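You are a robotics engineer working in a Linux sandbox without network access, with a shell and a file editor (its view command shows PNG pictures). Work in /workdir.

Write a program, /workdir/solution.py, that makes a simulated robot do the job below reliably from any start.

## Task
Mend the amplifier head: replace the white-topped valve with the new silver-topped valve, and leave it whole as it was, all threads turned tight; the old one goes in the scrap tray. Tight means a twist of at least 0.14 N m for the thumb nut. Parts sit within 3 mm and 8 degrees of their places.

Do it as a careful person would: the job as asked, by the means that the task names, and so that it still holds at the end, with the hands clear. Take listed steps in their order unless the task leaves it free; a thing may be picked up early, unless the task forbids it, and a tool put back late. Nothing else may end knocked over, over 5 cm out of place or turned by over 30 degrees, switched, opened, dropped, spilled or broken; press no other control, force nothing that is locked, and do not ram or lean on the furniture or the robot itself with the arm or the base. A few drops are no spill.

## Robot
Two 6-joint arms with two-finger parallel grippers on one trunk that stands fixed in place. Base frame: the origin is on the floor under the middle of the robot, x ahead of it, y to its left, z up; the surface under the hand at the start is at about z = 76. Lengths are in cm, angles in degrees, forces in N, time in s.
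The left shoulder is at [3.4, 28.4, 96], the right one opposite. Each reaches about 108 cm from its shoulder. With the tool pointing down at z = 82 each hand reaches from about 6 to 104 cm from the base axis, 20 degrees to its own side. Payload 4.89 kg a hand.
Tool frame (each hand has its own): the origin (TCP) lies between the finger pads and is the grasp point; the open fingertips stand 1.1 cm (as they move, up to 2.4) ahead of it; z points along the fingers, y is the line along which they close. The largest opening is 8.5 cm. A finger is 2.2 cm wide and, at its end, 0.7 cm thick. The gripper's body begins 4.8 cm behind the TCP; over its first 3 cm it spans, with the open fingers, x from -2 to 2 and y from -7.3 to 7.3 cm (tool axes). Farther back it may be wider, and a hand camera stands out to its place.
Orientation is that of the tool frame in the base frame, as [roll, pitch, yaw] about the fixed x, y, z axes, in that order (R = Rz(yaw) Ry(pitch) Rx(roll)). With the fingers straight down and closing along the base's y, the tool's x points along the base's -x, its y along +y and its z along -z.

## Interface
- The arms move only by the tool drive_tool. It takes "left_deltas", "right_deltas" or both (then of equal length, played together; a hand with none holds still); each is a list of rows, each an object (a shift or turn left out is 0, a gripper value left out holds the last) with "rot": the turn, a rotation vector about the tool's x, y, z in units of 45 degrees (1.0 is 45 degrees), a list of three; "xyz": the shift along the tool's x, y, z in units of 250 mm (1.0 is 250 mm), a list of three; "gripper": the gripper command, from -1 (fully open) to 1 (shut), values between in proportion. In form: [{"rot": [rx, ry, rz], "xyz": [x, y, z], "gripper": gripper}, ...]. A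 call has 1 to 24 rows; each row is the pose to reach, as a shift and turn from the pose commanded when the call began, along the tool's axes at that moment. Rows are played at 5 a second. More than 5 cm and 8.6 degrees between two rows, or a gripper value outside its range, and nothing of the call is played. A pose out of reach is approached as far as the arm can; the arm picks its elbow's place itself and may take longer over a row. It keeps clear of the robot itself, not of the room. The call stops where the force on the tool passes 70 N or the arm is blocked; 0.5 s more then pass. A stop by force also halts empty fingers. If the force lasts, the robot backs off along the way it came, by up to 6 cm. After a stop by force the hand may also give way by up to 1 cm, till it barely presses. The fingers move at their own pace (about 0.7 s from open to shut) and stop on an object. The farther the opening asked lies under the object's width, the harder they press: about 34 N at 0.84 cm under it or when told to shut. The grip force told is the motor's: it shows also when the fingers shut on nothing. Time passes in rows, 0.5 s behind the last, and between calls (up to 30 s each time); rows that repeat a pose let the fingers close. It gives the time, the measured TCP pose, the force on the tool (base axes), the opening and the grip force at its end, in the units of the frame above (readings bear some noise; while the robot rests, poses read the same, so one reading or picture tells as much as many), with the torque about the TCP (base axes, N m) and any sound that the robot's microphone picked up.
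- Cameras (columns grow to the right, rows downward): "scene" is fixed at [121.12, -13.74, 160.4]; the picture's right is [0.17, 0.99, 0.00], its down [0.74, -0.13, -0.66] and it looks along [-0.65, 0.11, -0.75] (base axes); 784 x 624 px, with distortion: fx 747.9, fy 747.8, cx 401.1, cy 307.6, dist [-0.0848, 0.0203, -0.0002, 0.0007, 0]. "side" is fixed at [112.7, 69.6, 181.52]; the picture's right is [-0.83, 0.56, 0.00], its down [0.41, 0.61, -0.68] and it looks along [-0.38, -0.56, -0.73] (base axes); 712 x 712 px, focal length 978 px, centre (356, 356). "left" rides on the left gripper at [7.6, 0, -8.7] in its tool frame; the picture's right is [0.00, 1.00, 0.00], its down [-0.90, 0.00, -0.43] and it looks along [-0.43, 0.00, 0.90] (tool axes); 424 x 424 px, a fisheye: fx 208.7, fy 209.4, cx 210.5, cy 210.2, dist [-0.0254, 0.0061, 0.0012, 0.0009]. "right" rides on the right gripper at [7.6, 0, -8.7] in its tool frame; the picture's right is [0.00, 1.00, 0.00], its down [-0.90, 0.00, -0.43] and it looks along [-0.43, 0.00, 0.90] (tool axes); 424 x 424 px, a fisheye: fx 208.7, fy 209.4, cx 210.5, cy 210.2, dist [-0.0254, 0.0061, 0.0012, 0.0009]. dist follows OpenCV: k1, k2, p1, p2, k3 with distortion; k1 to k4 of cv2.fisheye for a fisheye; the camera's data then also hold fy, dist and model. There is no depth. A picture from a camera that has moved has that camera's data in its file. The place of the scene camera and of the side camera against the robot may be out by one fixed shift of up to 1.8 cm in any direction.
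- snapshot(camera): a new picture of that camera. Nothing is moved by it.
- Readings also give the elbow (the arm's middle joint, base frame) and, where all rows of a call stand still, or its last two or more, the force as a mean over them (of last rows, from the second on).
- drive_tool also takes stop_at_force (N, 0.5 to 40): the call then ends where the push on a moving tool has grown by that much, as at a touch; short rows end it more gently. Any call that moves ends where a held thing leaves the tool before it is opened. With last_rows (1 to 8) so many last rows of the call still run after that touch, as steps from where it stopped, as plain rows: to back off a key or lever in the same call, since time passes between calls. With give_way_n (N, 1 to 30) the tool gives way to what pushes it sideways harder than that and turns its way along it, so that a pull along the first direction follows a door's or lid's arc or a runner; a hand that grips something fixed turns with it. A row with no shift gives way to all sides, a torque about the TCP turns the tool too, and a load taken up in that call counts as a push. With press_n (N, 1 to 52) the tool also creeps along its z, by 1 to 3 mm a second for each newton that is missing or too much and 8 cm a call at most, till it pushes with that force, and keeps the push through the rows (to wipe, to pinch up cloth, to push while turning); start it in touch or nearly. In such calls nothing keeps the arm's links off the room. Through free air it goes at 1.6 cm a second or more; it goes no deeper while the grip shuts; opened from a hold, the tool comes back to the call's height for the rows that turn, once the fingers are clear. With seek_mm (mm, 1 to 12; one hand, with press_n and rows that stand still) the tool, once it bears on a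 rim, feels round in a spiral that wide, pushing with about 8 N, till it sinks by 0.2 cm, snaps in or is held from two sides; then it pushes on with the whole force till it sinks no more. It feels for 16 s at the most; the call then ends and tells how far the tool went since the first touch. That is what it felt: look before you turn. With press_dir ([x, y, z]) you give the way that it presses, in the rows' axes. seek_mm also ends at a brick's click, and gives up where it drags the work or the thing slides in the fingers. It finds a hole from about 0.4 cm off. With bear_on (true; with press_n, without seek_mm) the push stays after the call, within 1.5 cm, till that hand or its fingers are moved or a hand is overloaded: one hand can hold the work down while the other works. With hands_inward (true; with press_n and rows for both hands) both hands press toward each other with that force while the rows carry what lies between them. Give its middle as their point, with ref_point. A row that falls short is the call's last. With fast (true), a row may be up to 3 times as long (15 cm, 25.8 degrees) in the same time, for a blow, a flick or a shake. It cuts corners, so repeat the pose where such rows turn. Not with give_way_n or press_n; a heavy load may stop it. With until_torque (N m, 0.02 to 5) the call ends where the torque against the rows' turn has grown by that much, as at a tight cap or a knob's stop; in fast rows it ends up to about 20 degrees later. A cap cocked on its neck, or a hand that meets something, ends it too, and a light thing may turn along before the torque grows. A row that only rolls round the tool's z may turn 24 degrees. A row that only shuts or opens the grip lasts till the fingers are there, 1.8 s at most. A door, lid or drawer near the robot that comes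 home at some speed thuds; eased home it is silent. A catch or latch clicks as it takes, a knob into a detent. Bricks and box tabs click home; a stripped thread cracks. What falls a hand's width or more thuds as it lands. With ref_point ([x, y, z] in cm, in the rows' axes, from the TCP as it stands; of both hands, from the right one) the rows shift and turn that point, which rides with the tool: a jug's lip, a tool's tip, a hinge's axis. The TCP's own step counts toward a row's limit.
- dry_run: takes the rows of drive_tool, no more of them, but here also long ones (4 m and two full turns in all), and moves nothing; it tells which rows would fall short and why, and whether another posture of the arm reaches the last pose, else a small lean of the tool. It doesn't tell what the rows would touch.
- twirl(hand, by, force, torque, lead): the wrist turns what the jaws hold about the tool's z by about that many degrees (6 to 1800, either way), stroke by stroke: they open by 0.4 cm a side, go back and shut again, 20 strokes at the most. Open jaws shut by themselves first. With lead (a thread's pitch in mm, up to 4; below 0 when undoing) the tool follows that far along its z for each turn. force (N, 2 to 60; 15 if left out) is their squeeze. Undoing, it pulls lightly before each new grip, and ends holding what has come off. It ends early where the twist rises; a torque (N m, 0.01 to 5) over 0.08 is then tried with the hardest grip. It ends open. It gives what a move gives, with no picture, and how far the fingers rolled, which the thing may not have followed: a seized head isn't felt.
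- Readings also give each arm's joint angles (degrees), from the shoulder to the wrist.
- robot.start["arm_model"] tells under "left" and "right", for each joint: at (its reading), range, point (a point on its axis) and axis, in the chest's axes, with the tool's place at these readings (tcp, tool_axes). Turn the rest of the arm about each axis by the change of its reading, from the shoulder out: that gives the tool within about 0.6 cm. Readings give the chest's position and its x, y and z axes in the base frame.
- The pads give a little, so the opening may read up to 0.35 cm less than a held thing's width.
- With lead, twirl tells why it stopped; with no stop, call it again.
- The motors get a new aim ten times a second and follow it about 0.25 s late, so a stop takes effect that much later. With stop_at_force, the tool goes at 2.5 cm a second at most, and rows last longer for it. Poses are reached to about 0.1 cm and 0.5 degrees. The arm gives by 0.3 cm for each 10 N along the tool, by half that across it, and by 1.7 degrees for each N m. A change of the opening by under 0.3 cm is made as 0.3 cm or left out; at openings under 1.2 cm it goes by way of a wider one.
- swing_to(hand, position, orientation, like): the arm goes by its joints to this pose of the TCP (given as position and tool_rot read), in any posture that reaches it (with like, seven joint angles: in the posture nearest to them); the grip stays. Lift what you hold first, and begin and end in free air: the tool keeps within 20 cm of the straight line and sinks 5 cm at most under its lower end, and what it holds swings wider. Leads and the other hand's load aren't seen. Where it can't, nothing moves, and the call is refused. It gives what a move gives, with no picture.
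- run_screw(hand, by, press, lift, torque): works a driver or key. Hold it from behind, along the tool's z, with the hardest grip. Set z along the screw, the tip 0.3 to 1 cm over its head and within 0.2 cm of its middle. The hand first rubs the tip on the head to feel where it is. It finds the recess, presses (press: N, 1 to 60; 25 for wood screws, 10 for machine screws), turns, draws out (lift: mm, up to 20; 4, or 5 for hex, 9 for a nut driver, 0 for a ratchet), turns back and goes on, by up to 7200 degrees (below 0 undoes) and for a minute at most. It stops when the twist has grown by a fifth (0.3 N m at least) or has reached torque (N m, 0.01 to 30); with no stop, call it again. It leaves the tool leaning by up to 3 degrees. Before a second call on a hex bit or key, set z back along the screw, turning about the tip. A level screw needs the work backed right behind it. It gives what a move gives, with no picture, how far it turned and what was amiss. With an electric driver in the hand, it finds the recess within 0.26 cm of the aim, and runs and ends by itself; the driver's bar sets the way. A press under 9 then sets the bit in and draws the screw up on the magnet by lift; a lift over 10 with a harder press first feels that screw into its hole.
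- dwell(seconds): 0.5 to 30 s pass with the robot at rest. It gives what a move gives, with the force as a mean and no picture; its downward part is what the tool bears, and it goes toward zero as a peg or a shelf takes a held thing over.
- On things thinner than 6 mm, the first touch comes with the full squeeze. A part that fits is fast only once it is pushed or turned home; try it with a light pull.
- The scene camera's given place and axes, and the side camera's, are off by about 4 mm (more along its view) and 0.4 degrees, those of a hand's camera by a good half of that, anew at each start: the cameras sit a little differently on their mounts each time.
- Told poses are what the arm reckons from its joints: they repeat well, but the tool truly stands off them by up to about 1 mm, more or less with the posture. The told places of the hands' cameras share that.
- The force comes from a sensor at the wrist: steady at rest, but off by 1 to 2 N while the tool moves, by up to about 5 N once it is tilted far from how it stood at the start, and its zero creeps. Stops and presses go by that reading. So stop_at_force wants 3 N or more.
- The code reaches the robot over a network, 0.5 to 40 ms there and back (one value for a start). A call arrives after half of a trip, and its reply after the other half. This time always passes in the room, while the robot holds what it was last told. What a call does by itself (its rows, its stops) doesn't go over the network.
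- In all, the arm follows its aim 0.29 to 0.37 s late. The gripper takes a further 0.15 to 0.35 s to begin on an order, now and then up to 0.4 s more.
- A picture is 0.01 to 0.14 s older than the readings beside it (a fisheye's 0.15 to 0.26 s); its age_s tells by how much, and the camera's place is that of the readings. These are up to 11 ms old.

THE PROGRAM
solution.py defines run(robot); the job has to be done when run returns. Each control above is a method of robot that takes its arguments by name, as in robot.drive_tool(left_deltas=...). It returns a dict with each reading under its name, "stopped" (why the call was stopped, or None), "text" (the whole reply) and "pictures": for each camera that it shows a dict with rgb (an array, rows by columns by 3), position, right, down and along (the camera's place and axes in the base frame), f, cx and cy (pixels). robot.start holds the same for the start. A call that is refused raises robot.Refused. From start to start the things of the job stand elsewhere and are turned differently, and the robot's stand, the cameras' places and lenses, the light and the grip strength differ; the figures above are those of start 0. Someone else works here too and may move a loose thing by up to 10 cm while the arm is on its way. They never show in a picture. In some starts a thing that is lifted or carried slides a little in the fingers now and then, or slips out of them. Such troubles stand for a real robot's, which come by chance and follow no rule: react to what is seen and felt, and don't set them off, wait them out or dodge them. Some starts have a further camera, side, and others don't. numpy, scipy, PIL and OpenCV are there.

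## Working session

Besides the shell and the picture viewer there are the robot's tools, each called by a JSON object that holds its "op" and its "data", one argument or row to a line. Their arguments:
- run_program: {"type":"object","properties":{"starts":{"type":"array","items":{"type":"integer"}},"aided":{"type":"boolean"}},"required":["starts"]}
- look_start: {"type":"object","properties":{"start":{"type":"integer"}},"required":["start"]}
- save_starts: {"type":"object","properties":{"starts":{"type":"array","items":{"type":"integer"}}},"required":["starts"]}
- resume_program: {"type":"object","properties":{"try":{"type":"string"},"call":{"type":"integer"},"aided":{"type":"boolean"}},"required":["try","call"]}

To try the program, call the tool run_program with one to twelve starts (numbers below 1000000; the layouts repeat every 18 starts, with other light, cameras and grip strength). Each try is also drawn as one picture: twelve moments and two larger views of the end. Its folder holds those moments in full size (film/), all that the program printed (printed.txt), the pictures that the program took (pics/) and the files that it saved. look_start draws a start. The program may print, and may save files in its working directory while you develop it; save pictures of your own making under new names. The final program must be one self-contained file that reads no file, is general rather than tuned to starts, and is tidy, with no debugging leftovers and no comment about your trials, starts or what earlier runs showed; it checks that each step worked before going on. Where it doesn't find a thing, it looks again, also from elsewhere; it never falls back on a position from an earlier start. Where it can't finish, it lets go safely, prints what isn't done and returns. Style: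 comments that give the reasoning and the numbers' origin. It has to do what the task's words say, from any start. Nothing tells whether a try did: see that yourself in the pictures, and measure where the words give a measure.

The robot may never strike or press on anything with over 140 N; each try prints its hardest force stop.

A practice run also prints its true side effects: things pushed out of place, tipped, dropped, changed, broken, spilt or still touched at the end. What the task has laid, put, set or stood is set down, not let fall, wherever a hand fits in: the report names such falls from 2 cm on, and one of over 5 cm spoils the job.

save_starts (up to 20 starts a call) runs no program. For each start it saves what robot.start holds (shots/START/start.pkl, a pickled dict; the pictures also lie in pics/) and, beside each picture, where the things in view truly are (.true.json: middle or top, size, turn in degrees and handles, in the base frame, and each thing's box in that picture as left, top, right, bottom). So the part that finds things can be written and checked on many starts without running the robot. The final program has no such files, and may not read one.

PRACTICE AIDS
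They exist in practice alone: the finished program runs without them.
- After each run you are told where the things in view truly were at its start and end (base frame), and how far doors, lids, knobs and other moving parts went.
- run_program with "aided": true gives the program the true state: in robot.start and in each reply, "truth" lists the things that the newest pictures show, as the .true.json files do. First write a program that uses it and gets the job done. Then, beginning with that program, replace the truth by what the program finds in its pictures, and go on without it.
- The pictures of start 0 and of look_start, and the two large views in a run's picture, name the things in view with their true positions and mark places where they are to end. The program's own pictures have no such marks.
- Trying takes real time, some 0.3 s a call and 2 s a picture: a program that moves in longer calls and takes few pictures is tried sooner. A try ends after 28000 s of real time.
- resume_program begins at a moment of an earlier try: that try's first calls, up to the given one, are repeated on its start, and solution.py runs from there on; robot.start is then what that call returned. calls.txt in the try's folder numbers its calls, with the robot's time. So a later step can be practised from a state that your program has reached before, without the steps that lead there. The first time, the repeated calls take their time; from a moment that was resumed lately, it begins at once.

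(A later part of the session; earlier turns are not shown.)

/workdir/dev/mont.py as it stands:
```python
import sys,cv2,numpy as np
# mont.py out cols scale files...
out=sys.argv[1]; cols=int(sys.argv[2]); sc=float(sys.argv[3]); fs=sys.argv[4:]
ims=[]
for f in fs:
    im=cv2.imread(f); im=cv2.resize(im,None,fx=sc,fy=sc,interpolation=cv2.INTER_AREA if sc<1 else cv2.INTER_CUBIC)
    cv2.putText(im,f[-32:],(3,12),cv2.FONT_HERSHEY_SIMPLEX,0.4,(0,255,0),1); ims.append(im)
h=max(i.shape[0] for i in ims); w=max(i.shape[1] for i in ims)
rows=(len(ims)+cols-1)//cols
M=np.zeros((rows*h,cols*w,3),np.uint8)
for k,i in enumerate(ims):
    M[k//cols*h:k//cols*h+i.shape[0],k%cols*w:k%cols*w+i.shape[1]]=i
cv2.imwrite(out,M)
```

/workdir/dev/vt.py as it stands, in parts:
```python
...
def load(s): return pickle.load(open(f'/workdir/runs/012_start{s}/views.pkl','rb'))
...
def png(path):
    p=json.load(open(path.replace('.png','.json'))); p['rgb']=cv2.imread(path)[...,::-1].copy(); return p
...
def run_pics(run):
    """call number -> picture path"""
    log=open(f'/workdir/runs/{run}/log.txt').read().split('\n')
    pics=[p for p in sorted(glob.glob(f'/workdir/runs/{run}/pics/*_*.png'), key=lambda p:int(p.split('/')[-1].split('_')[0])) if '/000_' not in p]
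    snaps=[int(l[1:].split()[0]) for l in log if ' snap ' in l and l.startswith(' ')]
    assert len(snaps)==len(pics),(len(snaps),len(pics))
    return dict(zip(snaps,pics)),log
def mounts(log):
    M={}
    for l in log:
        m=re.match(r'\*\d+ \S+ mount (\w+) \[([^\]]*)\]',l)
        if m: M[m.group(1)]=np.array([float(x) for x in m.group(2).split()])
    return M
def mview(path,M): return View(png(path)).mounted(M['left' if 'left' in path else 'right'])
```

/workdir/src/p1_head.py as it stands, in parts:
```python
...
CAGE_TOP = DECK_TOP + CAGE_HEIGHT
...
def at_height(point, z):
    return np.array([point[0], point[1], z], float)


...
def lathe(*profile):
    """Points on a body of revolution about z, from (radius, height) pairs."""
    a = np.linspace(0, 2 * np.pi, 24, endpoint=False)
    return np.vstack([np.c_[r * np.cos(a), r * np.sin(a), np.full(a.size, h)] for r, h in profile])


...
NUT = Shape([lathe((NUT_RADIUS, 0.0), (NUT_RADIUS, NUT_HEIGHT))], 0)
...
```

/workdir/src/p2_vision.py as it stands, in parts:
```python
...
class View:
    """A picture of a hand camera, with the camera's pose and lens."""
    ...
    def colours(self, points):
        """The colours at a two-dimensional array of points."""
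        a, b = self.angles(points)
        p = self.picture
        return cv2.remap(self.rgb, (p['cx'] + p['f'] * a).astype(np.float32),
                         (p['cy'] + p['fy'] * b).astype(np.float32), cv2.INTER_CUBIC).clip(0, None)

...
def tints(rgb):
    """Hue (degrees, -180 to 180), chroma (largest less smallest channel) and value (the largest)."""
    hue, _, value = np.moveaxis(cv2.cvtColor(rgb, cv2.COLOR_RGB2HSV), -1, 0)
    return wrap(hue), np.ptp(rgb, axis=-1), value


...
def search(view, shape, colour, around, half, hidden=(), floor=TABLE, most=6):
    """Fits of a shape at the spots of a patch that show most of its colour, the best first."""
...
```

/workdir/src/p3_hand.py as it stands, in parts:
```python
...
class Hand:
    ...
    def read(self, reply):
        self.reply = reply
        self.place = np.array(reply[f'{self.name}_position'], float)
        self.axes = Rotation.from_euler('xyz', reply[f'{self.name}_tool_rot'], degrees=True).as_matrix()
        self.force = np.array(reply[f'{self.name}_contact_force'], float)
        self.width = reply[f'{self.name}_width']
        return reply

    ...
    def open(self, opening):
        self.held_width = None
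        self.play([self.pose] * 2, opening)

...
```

View /workdir/start0/pics/000_side.png

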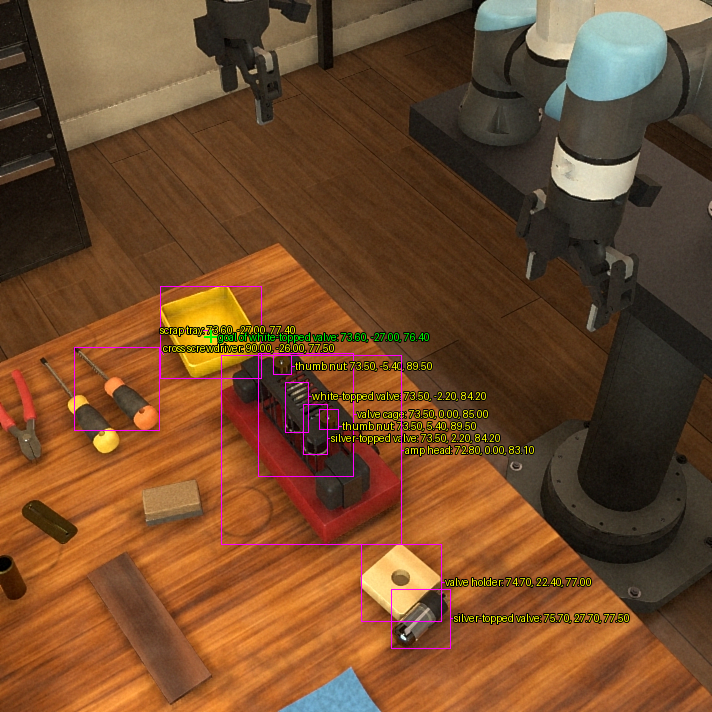

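```bash
cd /workdir; cat runs/015_start11/log.txt | cut -c1-200 | tail -50; ls runs/015_start11/pics; echo; grep '^[*!]' runs/015_start13/log.txt | cut -c1-230 | tail -22
```

```text
*19 [28] mount right [-0.29  0.01 -0.12 -0.14  0.06  0.13] [[ 83.5  -10.51  90.09]
 [ 83.52   0.28  90.09]] [0.01 0.02 0.01 0.01 0.01 0.03 0.01 0.01]
 20 [29] r 1x [ 83.56 -10.25  95.2 ] 148 0 err [0.01 0.   0.  ] o=None w=8.52 gf=0.1 f=[0.3 0.1 0.4] m=0.0   
 21 [34] r 23x [ 81.01 -13.11 102.  ] 0 0 err [-0.    0.06 -0.01] o=8.5 w=8.52 gf=0.2 f=[0.4 0.4 0.6] m=-0.02   
 22 [35] r 2x [ 81.01 -13.11 102.  ] 0 0 err [-0.    0.06 -0.02] o=8.5 w=8.52 gf=0.0 f=[0.4 0.6 0.6] m=-0.02   
 23 [35] snap right
 24 [37] r 5x [ 81.01 -29.11 102.  ] -0 0 err [-0.01 -0.03 -0.01] o=8.5 w=8.52 gf=0.1 f=[-0.1 -0.2  0.5] m=0.0   
 25 [38] r 2x [ 81.01 -29.11 102.  ] -0 0 err [-0.01  0.    0.  ] o=8.5 w=8.52 gf=0.1 f=[0.4 0.4 0.2] m=0.0   
 26 [38] snap right
 27 [41] r 11x [ 48. -45. 110.] 0 0 err [-0.01  0.02  0.03] o=8.5 w=8.52 gf=0.0 f=[0.6 0.4 0.8] m=-0.02   
 28 [46] l 16x [82.31  0.2  98.1 ] 0 0 err [ 0.02  0.05 -0.02] o=8.5 w=8.52 gf=0.1 f=[ 0.1  0.  -0.4] m=-0.01   
 29 [48] l 2x [82.31  0.2  98.1 ] 0 0 err [-0.01 -0.05 -0.01] o=8.5 w=8.52 gf=0.0 f=[ 0.2 -0.2 -0.5] m=0.01   
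 30 [48] snap left
 31 [51] l 11x [82.21 -1.66 96.1 ] -70 0 err [ 0.04  0.04 -0.03] o=8.5 w=8.52 gf=0.0 f=[ 0.4  0.  -0.2] m=0.01   
 32 [52] l 2x [82.21 -1.66 96.1 ] -70 0 err [ 0.03  0.04 -0.02] o=8.5 w=8.52 gf=0.1 f=[ 0.4  0.1 -0.1] m=0.01   
 33 [52] snap left
 34 [58] l 22x [83.51  0.41 96.1 ] 70 0 err [0.01 0.   0.01] o=8.5 w=8.52 gf=0.0 f=[-0.7 -0.1 -0.1] m=0.01   
 35 [59] l 2x [83.51  0.41 96.1 ] 70 0 err [0.01 0.   0.01] o=8.5 w=8.52 gf=0.0 f=[-0.6  0.2 -0.2] m=0.01   
 36 [59] snap left
 37 [64] l 24x [83.27 -1.18 94.21] -95 0 err [ 0.03 -0.03  0.  ] o=8.5 w=8.52 gf=0.0 f=[ 0.1  0.1 -0.3] m=0.02   
 38 [67] l 10x [83.18 -1.77 93.5 ] -157 0 err [ 0.   -0.05 -0.02] o=8.5 w=8.52 gf=0.1 f=[-0.1  0.1 -0.6] m=0.02   
 39 [68] l 2x [83.18 -1.77 93.5 ] -157 0 err [ 0.   -0.04 -0.01] o=8.5 w=8.52 gf=0.0 f=[-0.5  0.3 -0.6] m=0.02   
 40 [68] snap left
 41 [72] l 14x [83.18 -1.77 93.5 ] -67 0 err [-0.05 -0.04 -0.03] o=8.5 w=8.52 gf=0.1 f=[-0.2  0.  -0.1] m=0.02   
 42 [73] l 2x [83.18 -1.77 93.5 ] -67 0 err [-0.05 -0.04 -0.03] o=8.5 w=8.52 gf=0.0 f=[ 0.  -0.1 -0.2] m=0.0   
 43 [73] snap left
 44 [76] l 14x [83.18 -1.77 93.5 ] 23 0 err [-0.02 -0.03 -0.05] o=8.5 w=8.52 gf=0.1 f=[ 0.1  0.3 -0.3] m=0.01   
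 45 [77] l 2x [83.18 -1.77 93.5 ] 23 0 err [-0.02 -0.03 -0.04] o=8.5 w=8.52 gf=0.0 f=[ 0.   0.5 -0.6] m=0.01   
 46 [77] snap left
 47 [81] l 14x [83.18 -1.77 93.5 ] 113 0 err [-0.03 -0.03 -0.01] o=8.5 w=8.52 gf=0.1 f=[-0.5  0.2 -0.2] m=0.0   
 48 [82] l 2x [83.18 -1.77 93.5 ] 113 0 err [-0.02 -0.03 -0.01] o=8.5 w=8.52 gf=0.0 f=[-0.2  0.  -0.3] m=0.01   
 49 [82] snap left
*49 [82] Traceback (most recent call last):
  File "solution.py", line 1236, in run
    job.work()
    ~~~~~~~~^^
  File "solution.py", line 1218, in work
    self.survey()
    ~~~~~~~~~~~^^
  File "solution.py", line 754, in survey
    self.calibrate(hand, deck)
    ~~~~~~~~~~~~~~^^^^^^^^^^^^
  File "solution.py", line 777, in calibrate
    hand.mount, hand.studs, misses = solve_mount(pictures, nuts)
                                     ~~~~~~~~~~~^^^^^^^^^^^^^^^^
  File "solution.py", line 415, in solve_mount
    raise Trouble('the nuts are not seen well enough')
<run_path>.Trouble: the nuts are not seen well enough

*49 [82] END real 106.55
000_left.json
000_left.png
000_right.json
000_right.png
000_scene.json
000_scene.png
000_side.json
000_side.png
005_right.json
005_right.png
008_right.json
008_right.png
012_right.json
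012_right.png
016_right.json
016_right.png
019_right.json
019_right.png
023_right.json
023_right.png
028_right.json
028_right.png
031_right.json
031_right.png
037_left.json
037_left.png
040_left.json
040_left.png
044_left.json
044_left.png
049_left.json
049_left.png
053_left.json
053_left.png
057_left.json
057_left.png
060_left.json
060_left.png

!275 [536] l 10x [68.58  2.74 87.61] -90 -0 err [-0.11  0.   -0.13] o=None w=2.75 gf=36.2 f=[-10.4   4.8  29.1] m=0.07 press_n=29 heard=snap 
*275 [536] valve pushed [-0.08 -0.03  0.03] snap
*279 [541]   truth new valve [64.15 38.11 76.  ] 0.00 (([68.5  7.2 84.2] -90.00 0) ([68.5  2.8 84.2] 17.00 0))
*283 [545] cage hole 0.82 [-0.03 -0.12  0.  ] 0.08
*283 [545] take cage [55.  5. 76.] 89.96 -> [55.11  4.94 76.  ] 89.97 0.82
*283 [545]   truth cage [55.11  4.94 76.  ] 89.97 (([55.   4.9 80. ] -90.00 0))
*296 [566] cage touch [-0.01 -0.02  0.3 ]
*299 [568]   truth cage [68.55  4.97 81.  ] 89.96 (([68.4  4.9 85. ] -90.00 0))
*305 [582] cage end 0 0.02
*312 [596] cage end 1 -0.01
*317 [603] nut disc 0.57 [-0.49 -0.02  1.1 ] 0.04
*317 [603] take nut 1 [57. 16. 76.] 0 -> [57.01 16.   76.  ] 0.00 0.57
*317 [603]   truth nut 1 [57.01 16.   76.  ] 0.00 (([57.  16.  76.5] -113.00 0))
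*329 [619] nut touch [-0.04 -0.04 -0.61]
!332 [640] l [68.46 10.33 92.12] o=None w=3.16 gf=0.1 f=[-1.  -0.1 -0.9] m=0.01 by=280 lead=1.00 force=15 torque=0.22 fingers rolled=280.00 strokes=3 
!358 [743] l [68.42 10.38 91.61] o=None w=3.16 gf=0.1 f=[-0.4  0.  -0.5] m=0.01 by=900 lead=1.00 force=15 torque=0.22 fingers rolled=445.00 strokes=5 the twist at the wrist rose to the torque asked for
*365 [753] nut felt 92.57 92.57
*371 [762] nut disc 0.28 [-0.2  0.   1.1] 0.04
*371 [762] take nut 0 [57. -7. 76.] 0 -> [56.7  -7.06 76.  ] 0.00 0.28
*371 [762]   truth nut 0 [56.7  -7.06 76.  ] 0.00 (([57.1 -7.  76.5] 113.00 0))
*371 [762] Traceback (most recent call last):
*371 [762] END real 974.66
```

```bash
cd /workdir; python3 dev/mont.py dev/m1.png 4 1.0 runs/015_start11/pics/037_left.png runs/015_start11/pics/040_left.png runs/015_start11/pics/044_left.png runs/015_start11/pics/049_left.png; cat > dev/x2.py <<'E'
exec(open('/workdir/dev/vt.py').read())
P,log=run_pics('015_start11')
for c in (30,33,36):
    v=View(png(P[c]))
    print(c,[(n.place,round(n.score,2)) for n in search(v,NUT,is_brass,np.array([83.5,-5,81.]),14,floor=CAGE_TOP,most=10)])
P,log=run_pics('015_start13')
print(P[371],P[317])
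E
python3 dev/x2.py
```

```text
30 [(array([ 83.49, -10.4 ,  89.  ]), 0.55), (array([ 80.22, -15.55,  89.  ]), 0.46), (array([90.75, -4.52, 89.  ]), 0.43), (array([ 84.76, -14.76,  89.  ]), 0.42), (array([ 85.33, -17.66,  89.  ]), 0.18)]
33 [(array([83.42,  0.54, 89.  ]), 0.53), (array([ 86.33, -11.62,  89.  ]), 0.49), (array([ 82.11, -12.26,  89.  ]), 0.43), (array([ 82.69, -17.06,  89.  ]), 0.41), (array([ 87.06, -15.08,  89.  ]), 0.35), (array([ 94.33, -14.03,  89.  ]), 0.23)]
36 [(array([83.62,  0.47, 89.  ]), 0.87), (array([ 94.58, -15.09,  89.  ]), 0.65), (array([ 87.09, -17.13,  89.  ]), 0.5), (array([92.75, -7.2 , 89.  ]), 0.49), (array([ 82.97, -17.72,  89.  ]), 0.39), (array([81.84,  6.8 , 89.  ]), 0.31), (array([ 94.74, -20.  ,  89.  ]), 0.19)]
/workdir/runs/015_start13/pics/417_right.png /workdir/runs/015_start13/pics/359_left.png
```

View /workdir/dev/m1.png

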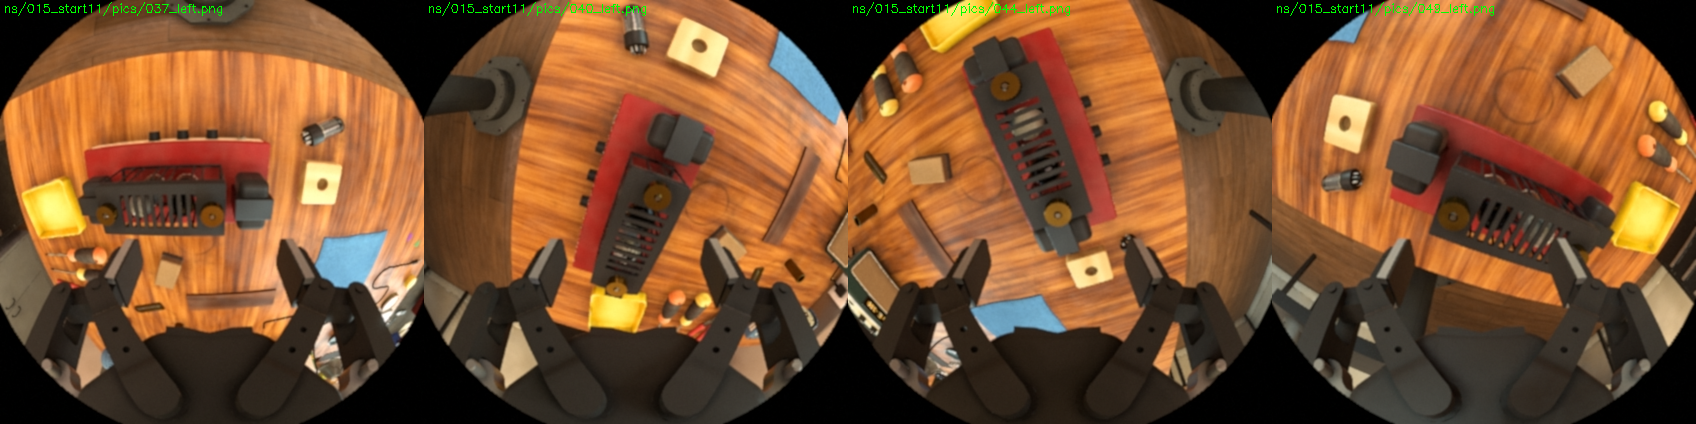

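```bash
cd /workdir; python3 dev/mont.py dev/m1.png 2 2.0 runs/015_start13/pics/417_right.png runs/015_start13/pics/359_left.png
```

```text
(no output)
```

View /workdir/dev/m1.png

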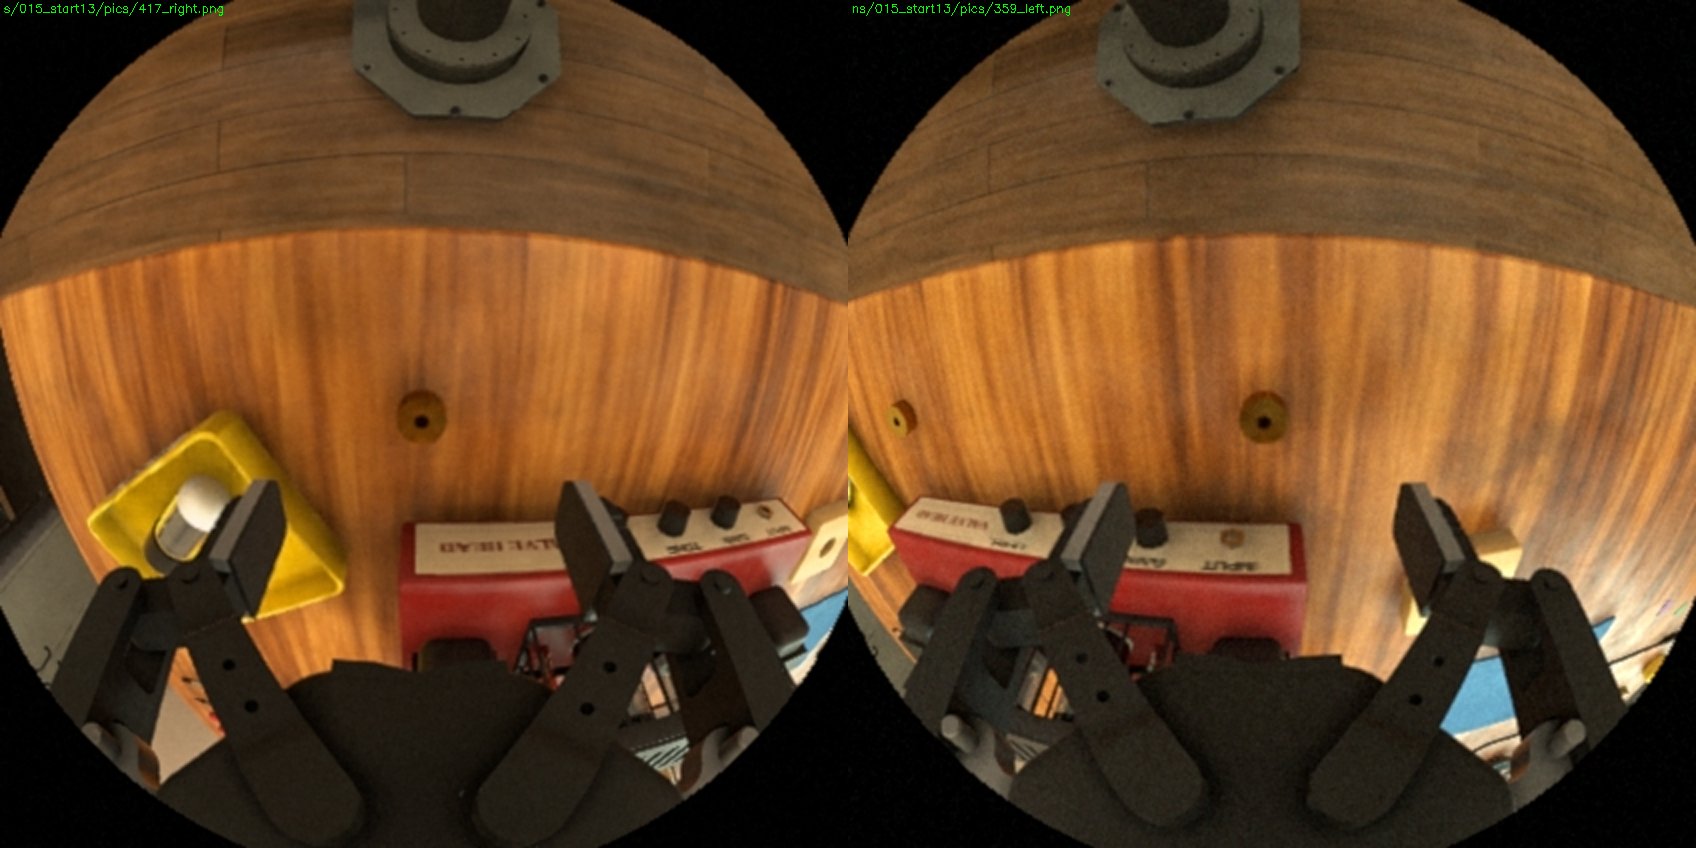

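```bash
cd /workdir; cat > dev/nutdata.py <<'E'
exec(open('/workdir/dev/vt.py').read())
import os
def nut_cases():
    out=[]
    for run in sorted(os.listdir('/workdir/runs')):
        if run[:3] not in ('014','015'): continue
        try: P,log=run_pics(run)
        except Exception as e: continue
        M=mounts(log)
        for l in log:
            m=re.match(r'\*(\d+) \S+\s+truth nut \d .*\(\(\[([^\]]*)\] \S+ (\d+)',l)
            if m and int(m.group(1)) in P and m.group(3)=='0':
                c=np.array([float(x) for x in m.group(2).split()])
                out.append((run,mview(P[int(m.group(1))],M),at_height(c,76)))
    return out
E
cat > dev/x2.py <<'E'
exec(open('/workdir/dev/nutdata.py').read())
C=nut_cases()
img=np.zeros((600,1000,3),np.uint8)
for run,v,c in C:
    ring=np.vstack([lathe((r,1.1)) for r in (0.5,0.7,0.9)])+c
    side=c+np.array([[-1.1*np.cos(a),1.1*np.sin(a),h] for a in np.linspace(-.7,.7,5) for h in (0.3,0.7)])
    wood=np.vstack([lathe((r,0)) for r in (2.3,3,3.5,4)])+c
    res=[]
    for pts,col in ((wood,(255,128,0)),(ring,(0,255,0)),(side,(0,128,255))):
        rgb=v.colours(pts[None]); h,ch,val=(x[0] for x in tints(rgb))
        res.append(f'h {np.percentile(h,[5,50,95]).round()} v {np.percentile(val,[5,50,95]).round()} s {np.median(ch/val):.2f}')
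        for a,b in zip(h,val): cv2.circle(img,(int(b*4),int(600-a*10)),1,col,-1)
    print(run,' | '.join(res))
cv2.imwrite('dev/m1.png',img[...,::-1])
E
python3 dev/x2.py
```

```text
014_start0 h [23. 25. 28.] v [ 90. 121. 153.] s 0.73 | h [35. 38. 40.] v [78. 88. 98.] s 0.80 | h [25. 26. 27.] v [74. 82. 99.] s 0.90
014_start0 h [23. 25. 27.] v [102. 123. 139.] s 0.80 | h [30. 33. 35.] v [64. 77. 89.] s 0.87 | h [24. 27. 29.] v [59. 66. 76.] s 0.92
014_start1 h [23. 24. 26.] v [ 84. 121. 148.] s 0.73 | h [32. 34. 35.] v [75. 83. 87.] s 0.86 | h [23. 24. 25.] v [65. 77. 95.] s 0.89
014_start1 h [24. 26. 28.] v [108. 127. 145.] s 0.79 | h [31. 32. 33.] v [70. 76. 82.] s 0.92 | h [24. 26. 27.] v [59. 65. 70.] s 0.96
014_start4 h [24. 26. 29.] v [111. 136. 161.] s 0.70 | h [32. 37. 39.] v [76. 85. 92.] s 0.79 | h [26. 27. 28.] v [ 73.  84. 115.] s 0.90
014_start4 h [24. 26. 28.] v [107. 120. 138.] s 0.77 | h [29. 32. 33.] v [55. 68. 84.] s 0.94 | h [25. 25. 26.] v [59. 70. 93.] s 0.88
015_start12 h [22. 24. 26.] v [118. 135. 158.] s 0.72 | h [32. 33. 34.] v [ 94.  98. 104.] s 0.81 | h [23. 24. 26.] v [ 69.  81. 102.] s 0.92
015_start13 h [25. 26. 29.] v [105. 124. 156.] s 0.73 | h [31. 34. 36.] v [69. 75. 82.] s 0.89 | h [25. 26. 28.] v [ 73.  88. 105.] s 0.89
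015_start13 h [24. 26. 28.] v [103. 120. 135.] s 0.81 | h [29. 30. 32.] v [70. 80. 94.] s 0.94 | h [24. 26. 27.] v [59. 62. 73.] s 0.98
015_start14 h [24. 26. 29.] v [114. 134. 160.] s 0.68 | h [36. 39. 42.] v [86. 92. 99.] s 0.77 | h [26. 27. 28.] v [ 74.  88. 115.] s 0.86
015_start14 h [22. 24. 26.] v [106. 121. 139.] s 0.78 | h [30. 33. 34.] v [78. 82. 89.] s 0.86 | h [23. 24. 25.] v [58. 61. 69.] s 0.95
015_start2 h [23. 25. 29.] v [109. 136. 168.] s 0.69 | h [32. 35. 37.] v [ 95. 110. 117.] s 0.80 | h [25. 26. 27.] v [ 85.  95. 109.] s 0.83
015_start2 h [24. 26. 29.] v [113. 130. 155.] s 0.76 | h [30. 32. 33.] v [78. 87. 95.] s 0.90 | h [25. 27. 28.] v [59. 66. 73.] s 0.90
015_start3 h [24. 25. 28.] v [111. 128. 151.] s 0.75 | h [32. 35. 37.] v [76. 84. 95.] s 0.84 | h [25. 27. 30.] v [66. 74. 93.] s 0.96
015_start3 h [25. 27. 29.] v [105. 122. 139.] s 0.77 | h [30. 32. 33.] v [61. 68. 74.] s 0.95 | h [26. 27. 28.] v [ 70.  84. 102.] s 0.78
015_start5 h [24. 26. 30.] v [106. 135. 168.] s 0.69 | h [34. 36. 39.] v [ 80.  93. 100.] s 0.79 | h [25. 26. 28.] v [ 71.  95. 112.] s 0.83
015_start5 h [25. 26. 29.] v [115. 134. 148.] s 0.76 | h [29. 32. 33.] v [64. 77. 99.] s 0.91 | h [26. 27. 28.] v [63. 71. 83.] s 0.94
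015_start6 h [22. 24. 27.] v [110. 131. 154.] s 0.73 | h [30. 35. 36.] v [ 87. 103. 115.] s 0.81 | h [25. 27. 30.] v [70. 81. 95.] s 0.93
015_start8 h [23. 25. 28.] v [120. 140. 170.] s 0.69 | h [35. 38. 39.] v [110. 119. 129.] s 0.75 | h [25. 27. 30.] v [82. 88. 93.] s 0.95
015_start9 h [23. 24. 28.] v [103. 126. 156.] s 0.72 | h [31. 34. 36.] v [ 90. 101. 107.] s 0.83 | h [24. 24. 26.] v [ 77.  90. 110.] s 0.84
015_start9 h [25. 27. 29.] v [115. 132. 146.] s 0.77 | h [30. 33. 34.] v [76. 86. 94.] s 0.88 | h [25. 26. 30.] v [64. 70. 81.] s 0.93
```

View /workdir/dev/m1.png

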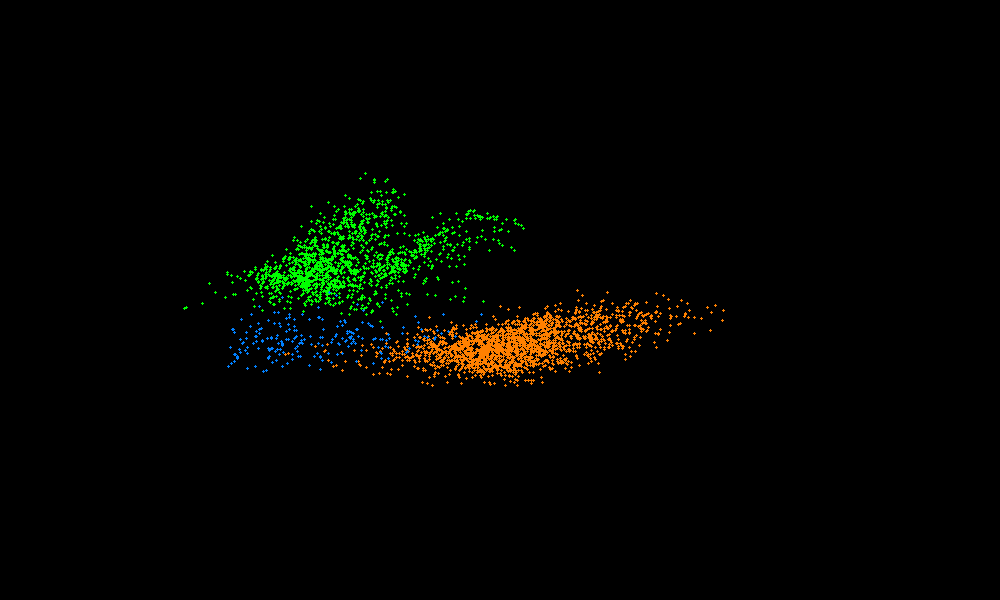

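```bash
cd /workdir; grep -l "take holder" runs/*/log.txt; python3 - <<'E'
import json,glob
for s in range(18):
    fs=glob.glob(f'shots/{s}/pics/*scene*.true.json')
    if not fs: print(s,'none'); continue
    T=json.load(open(fs[0])); T=T if isinstance(T,list) else T.get('things',T)
    d={}
    for t in T:
        n=t['name']
        if n=='silver-topped valve' and t.get('tilt',0)>45: n='new'
        d[n]=t
    a=d['valve cage']['centre']
    print(s,a[:2],*[f"{k[:6]} {d[k]['centre'][0]-a[0]:.0f},{d[k]['centre'][1]-a[1]:.0f}/{d[k]['yaw']:.0f}" for k in ('new','valve holder','scrap tray') if k in d])
E
ls runs/023_start7/pics | grep right.png | tail -3; python3 dev/mont.py dev/m1.png 3 1.4 $(ls runs/023_start7/pics/*right.png | tail -3)
```

```text
runs/013_start0/log.txt
runs/014_start0/log.txt
0 [73.5, 0.0] new 2,28/-65 valve  1,22/-80 scrap  0,-27/-98
1 [83.5, 5.0] new -13,20/-163
2 [78.5, -5.0] new -5,22/-52 valve  -11,26/-76 scrap  1,-28/-128
3 [68.5, -5.0] new 1,32/137 valve  0,24/-90 scrap  2,-28/-73
4 [53.5, 0.0] new 4,30/-127 valve  0,24/-90 scrap  -5,-28/-63
5 [73.5, 0.0] new 0,32/-36 valve  0,24/-90 scrap  -7,-25/-115
6 [63.5, 0.0] new 6,29/-145 valve  0,24/-90 scrap  -8,-26/-74
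7 [63.5, 0.0] new -10,23/172 valve  -4,26/-95
8 [78.5, -5.0] new -8,19/157
9 [78.5, -5.0] new 6,26/-179 valve  -2,20/-110
10 [78.5, 5.0] new 2,20/-171 scrap  -3,-27/-87
11 [83.5, -5.0] new -8,23/-165
12 [68.5, 10.0] new 2,32/136 valve  0,24/-90 scrap  -6,-28/-62
13 [68.5, 5.0] new -4,33/127 valve  0,23/-85 scrap  -4,-24/-60
14 [83.5, 0.0] new 2,30/66
15 [73.5, -5.0] new -5,23/158 valve  1,27/-83 scrap  -0,-25/-91
16 [73.5, -5.0] new -10,18/-135 valve  0,24/-90 scrap  -7,-27/-120
17 [63.5, -5.0] new -0,30/-51 valve  0,24/-90 scrap  3,-29/-77
377_right.png
380_right.png
383_right.png
```

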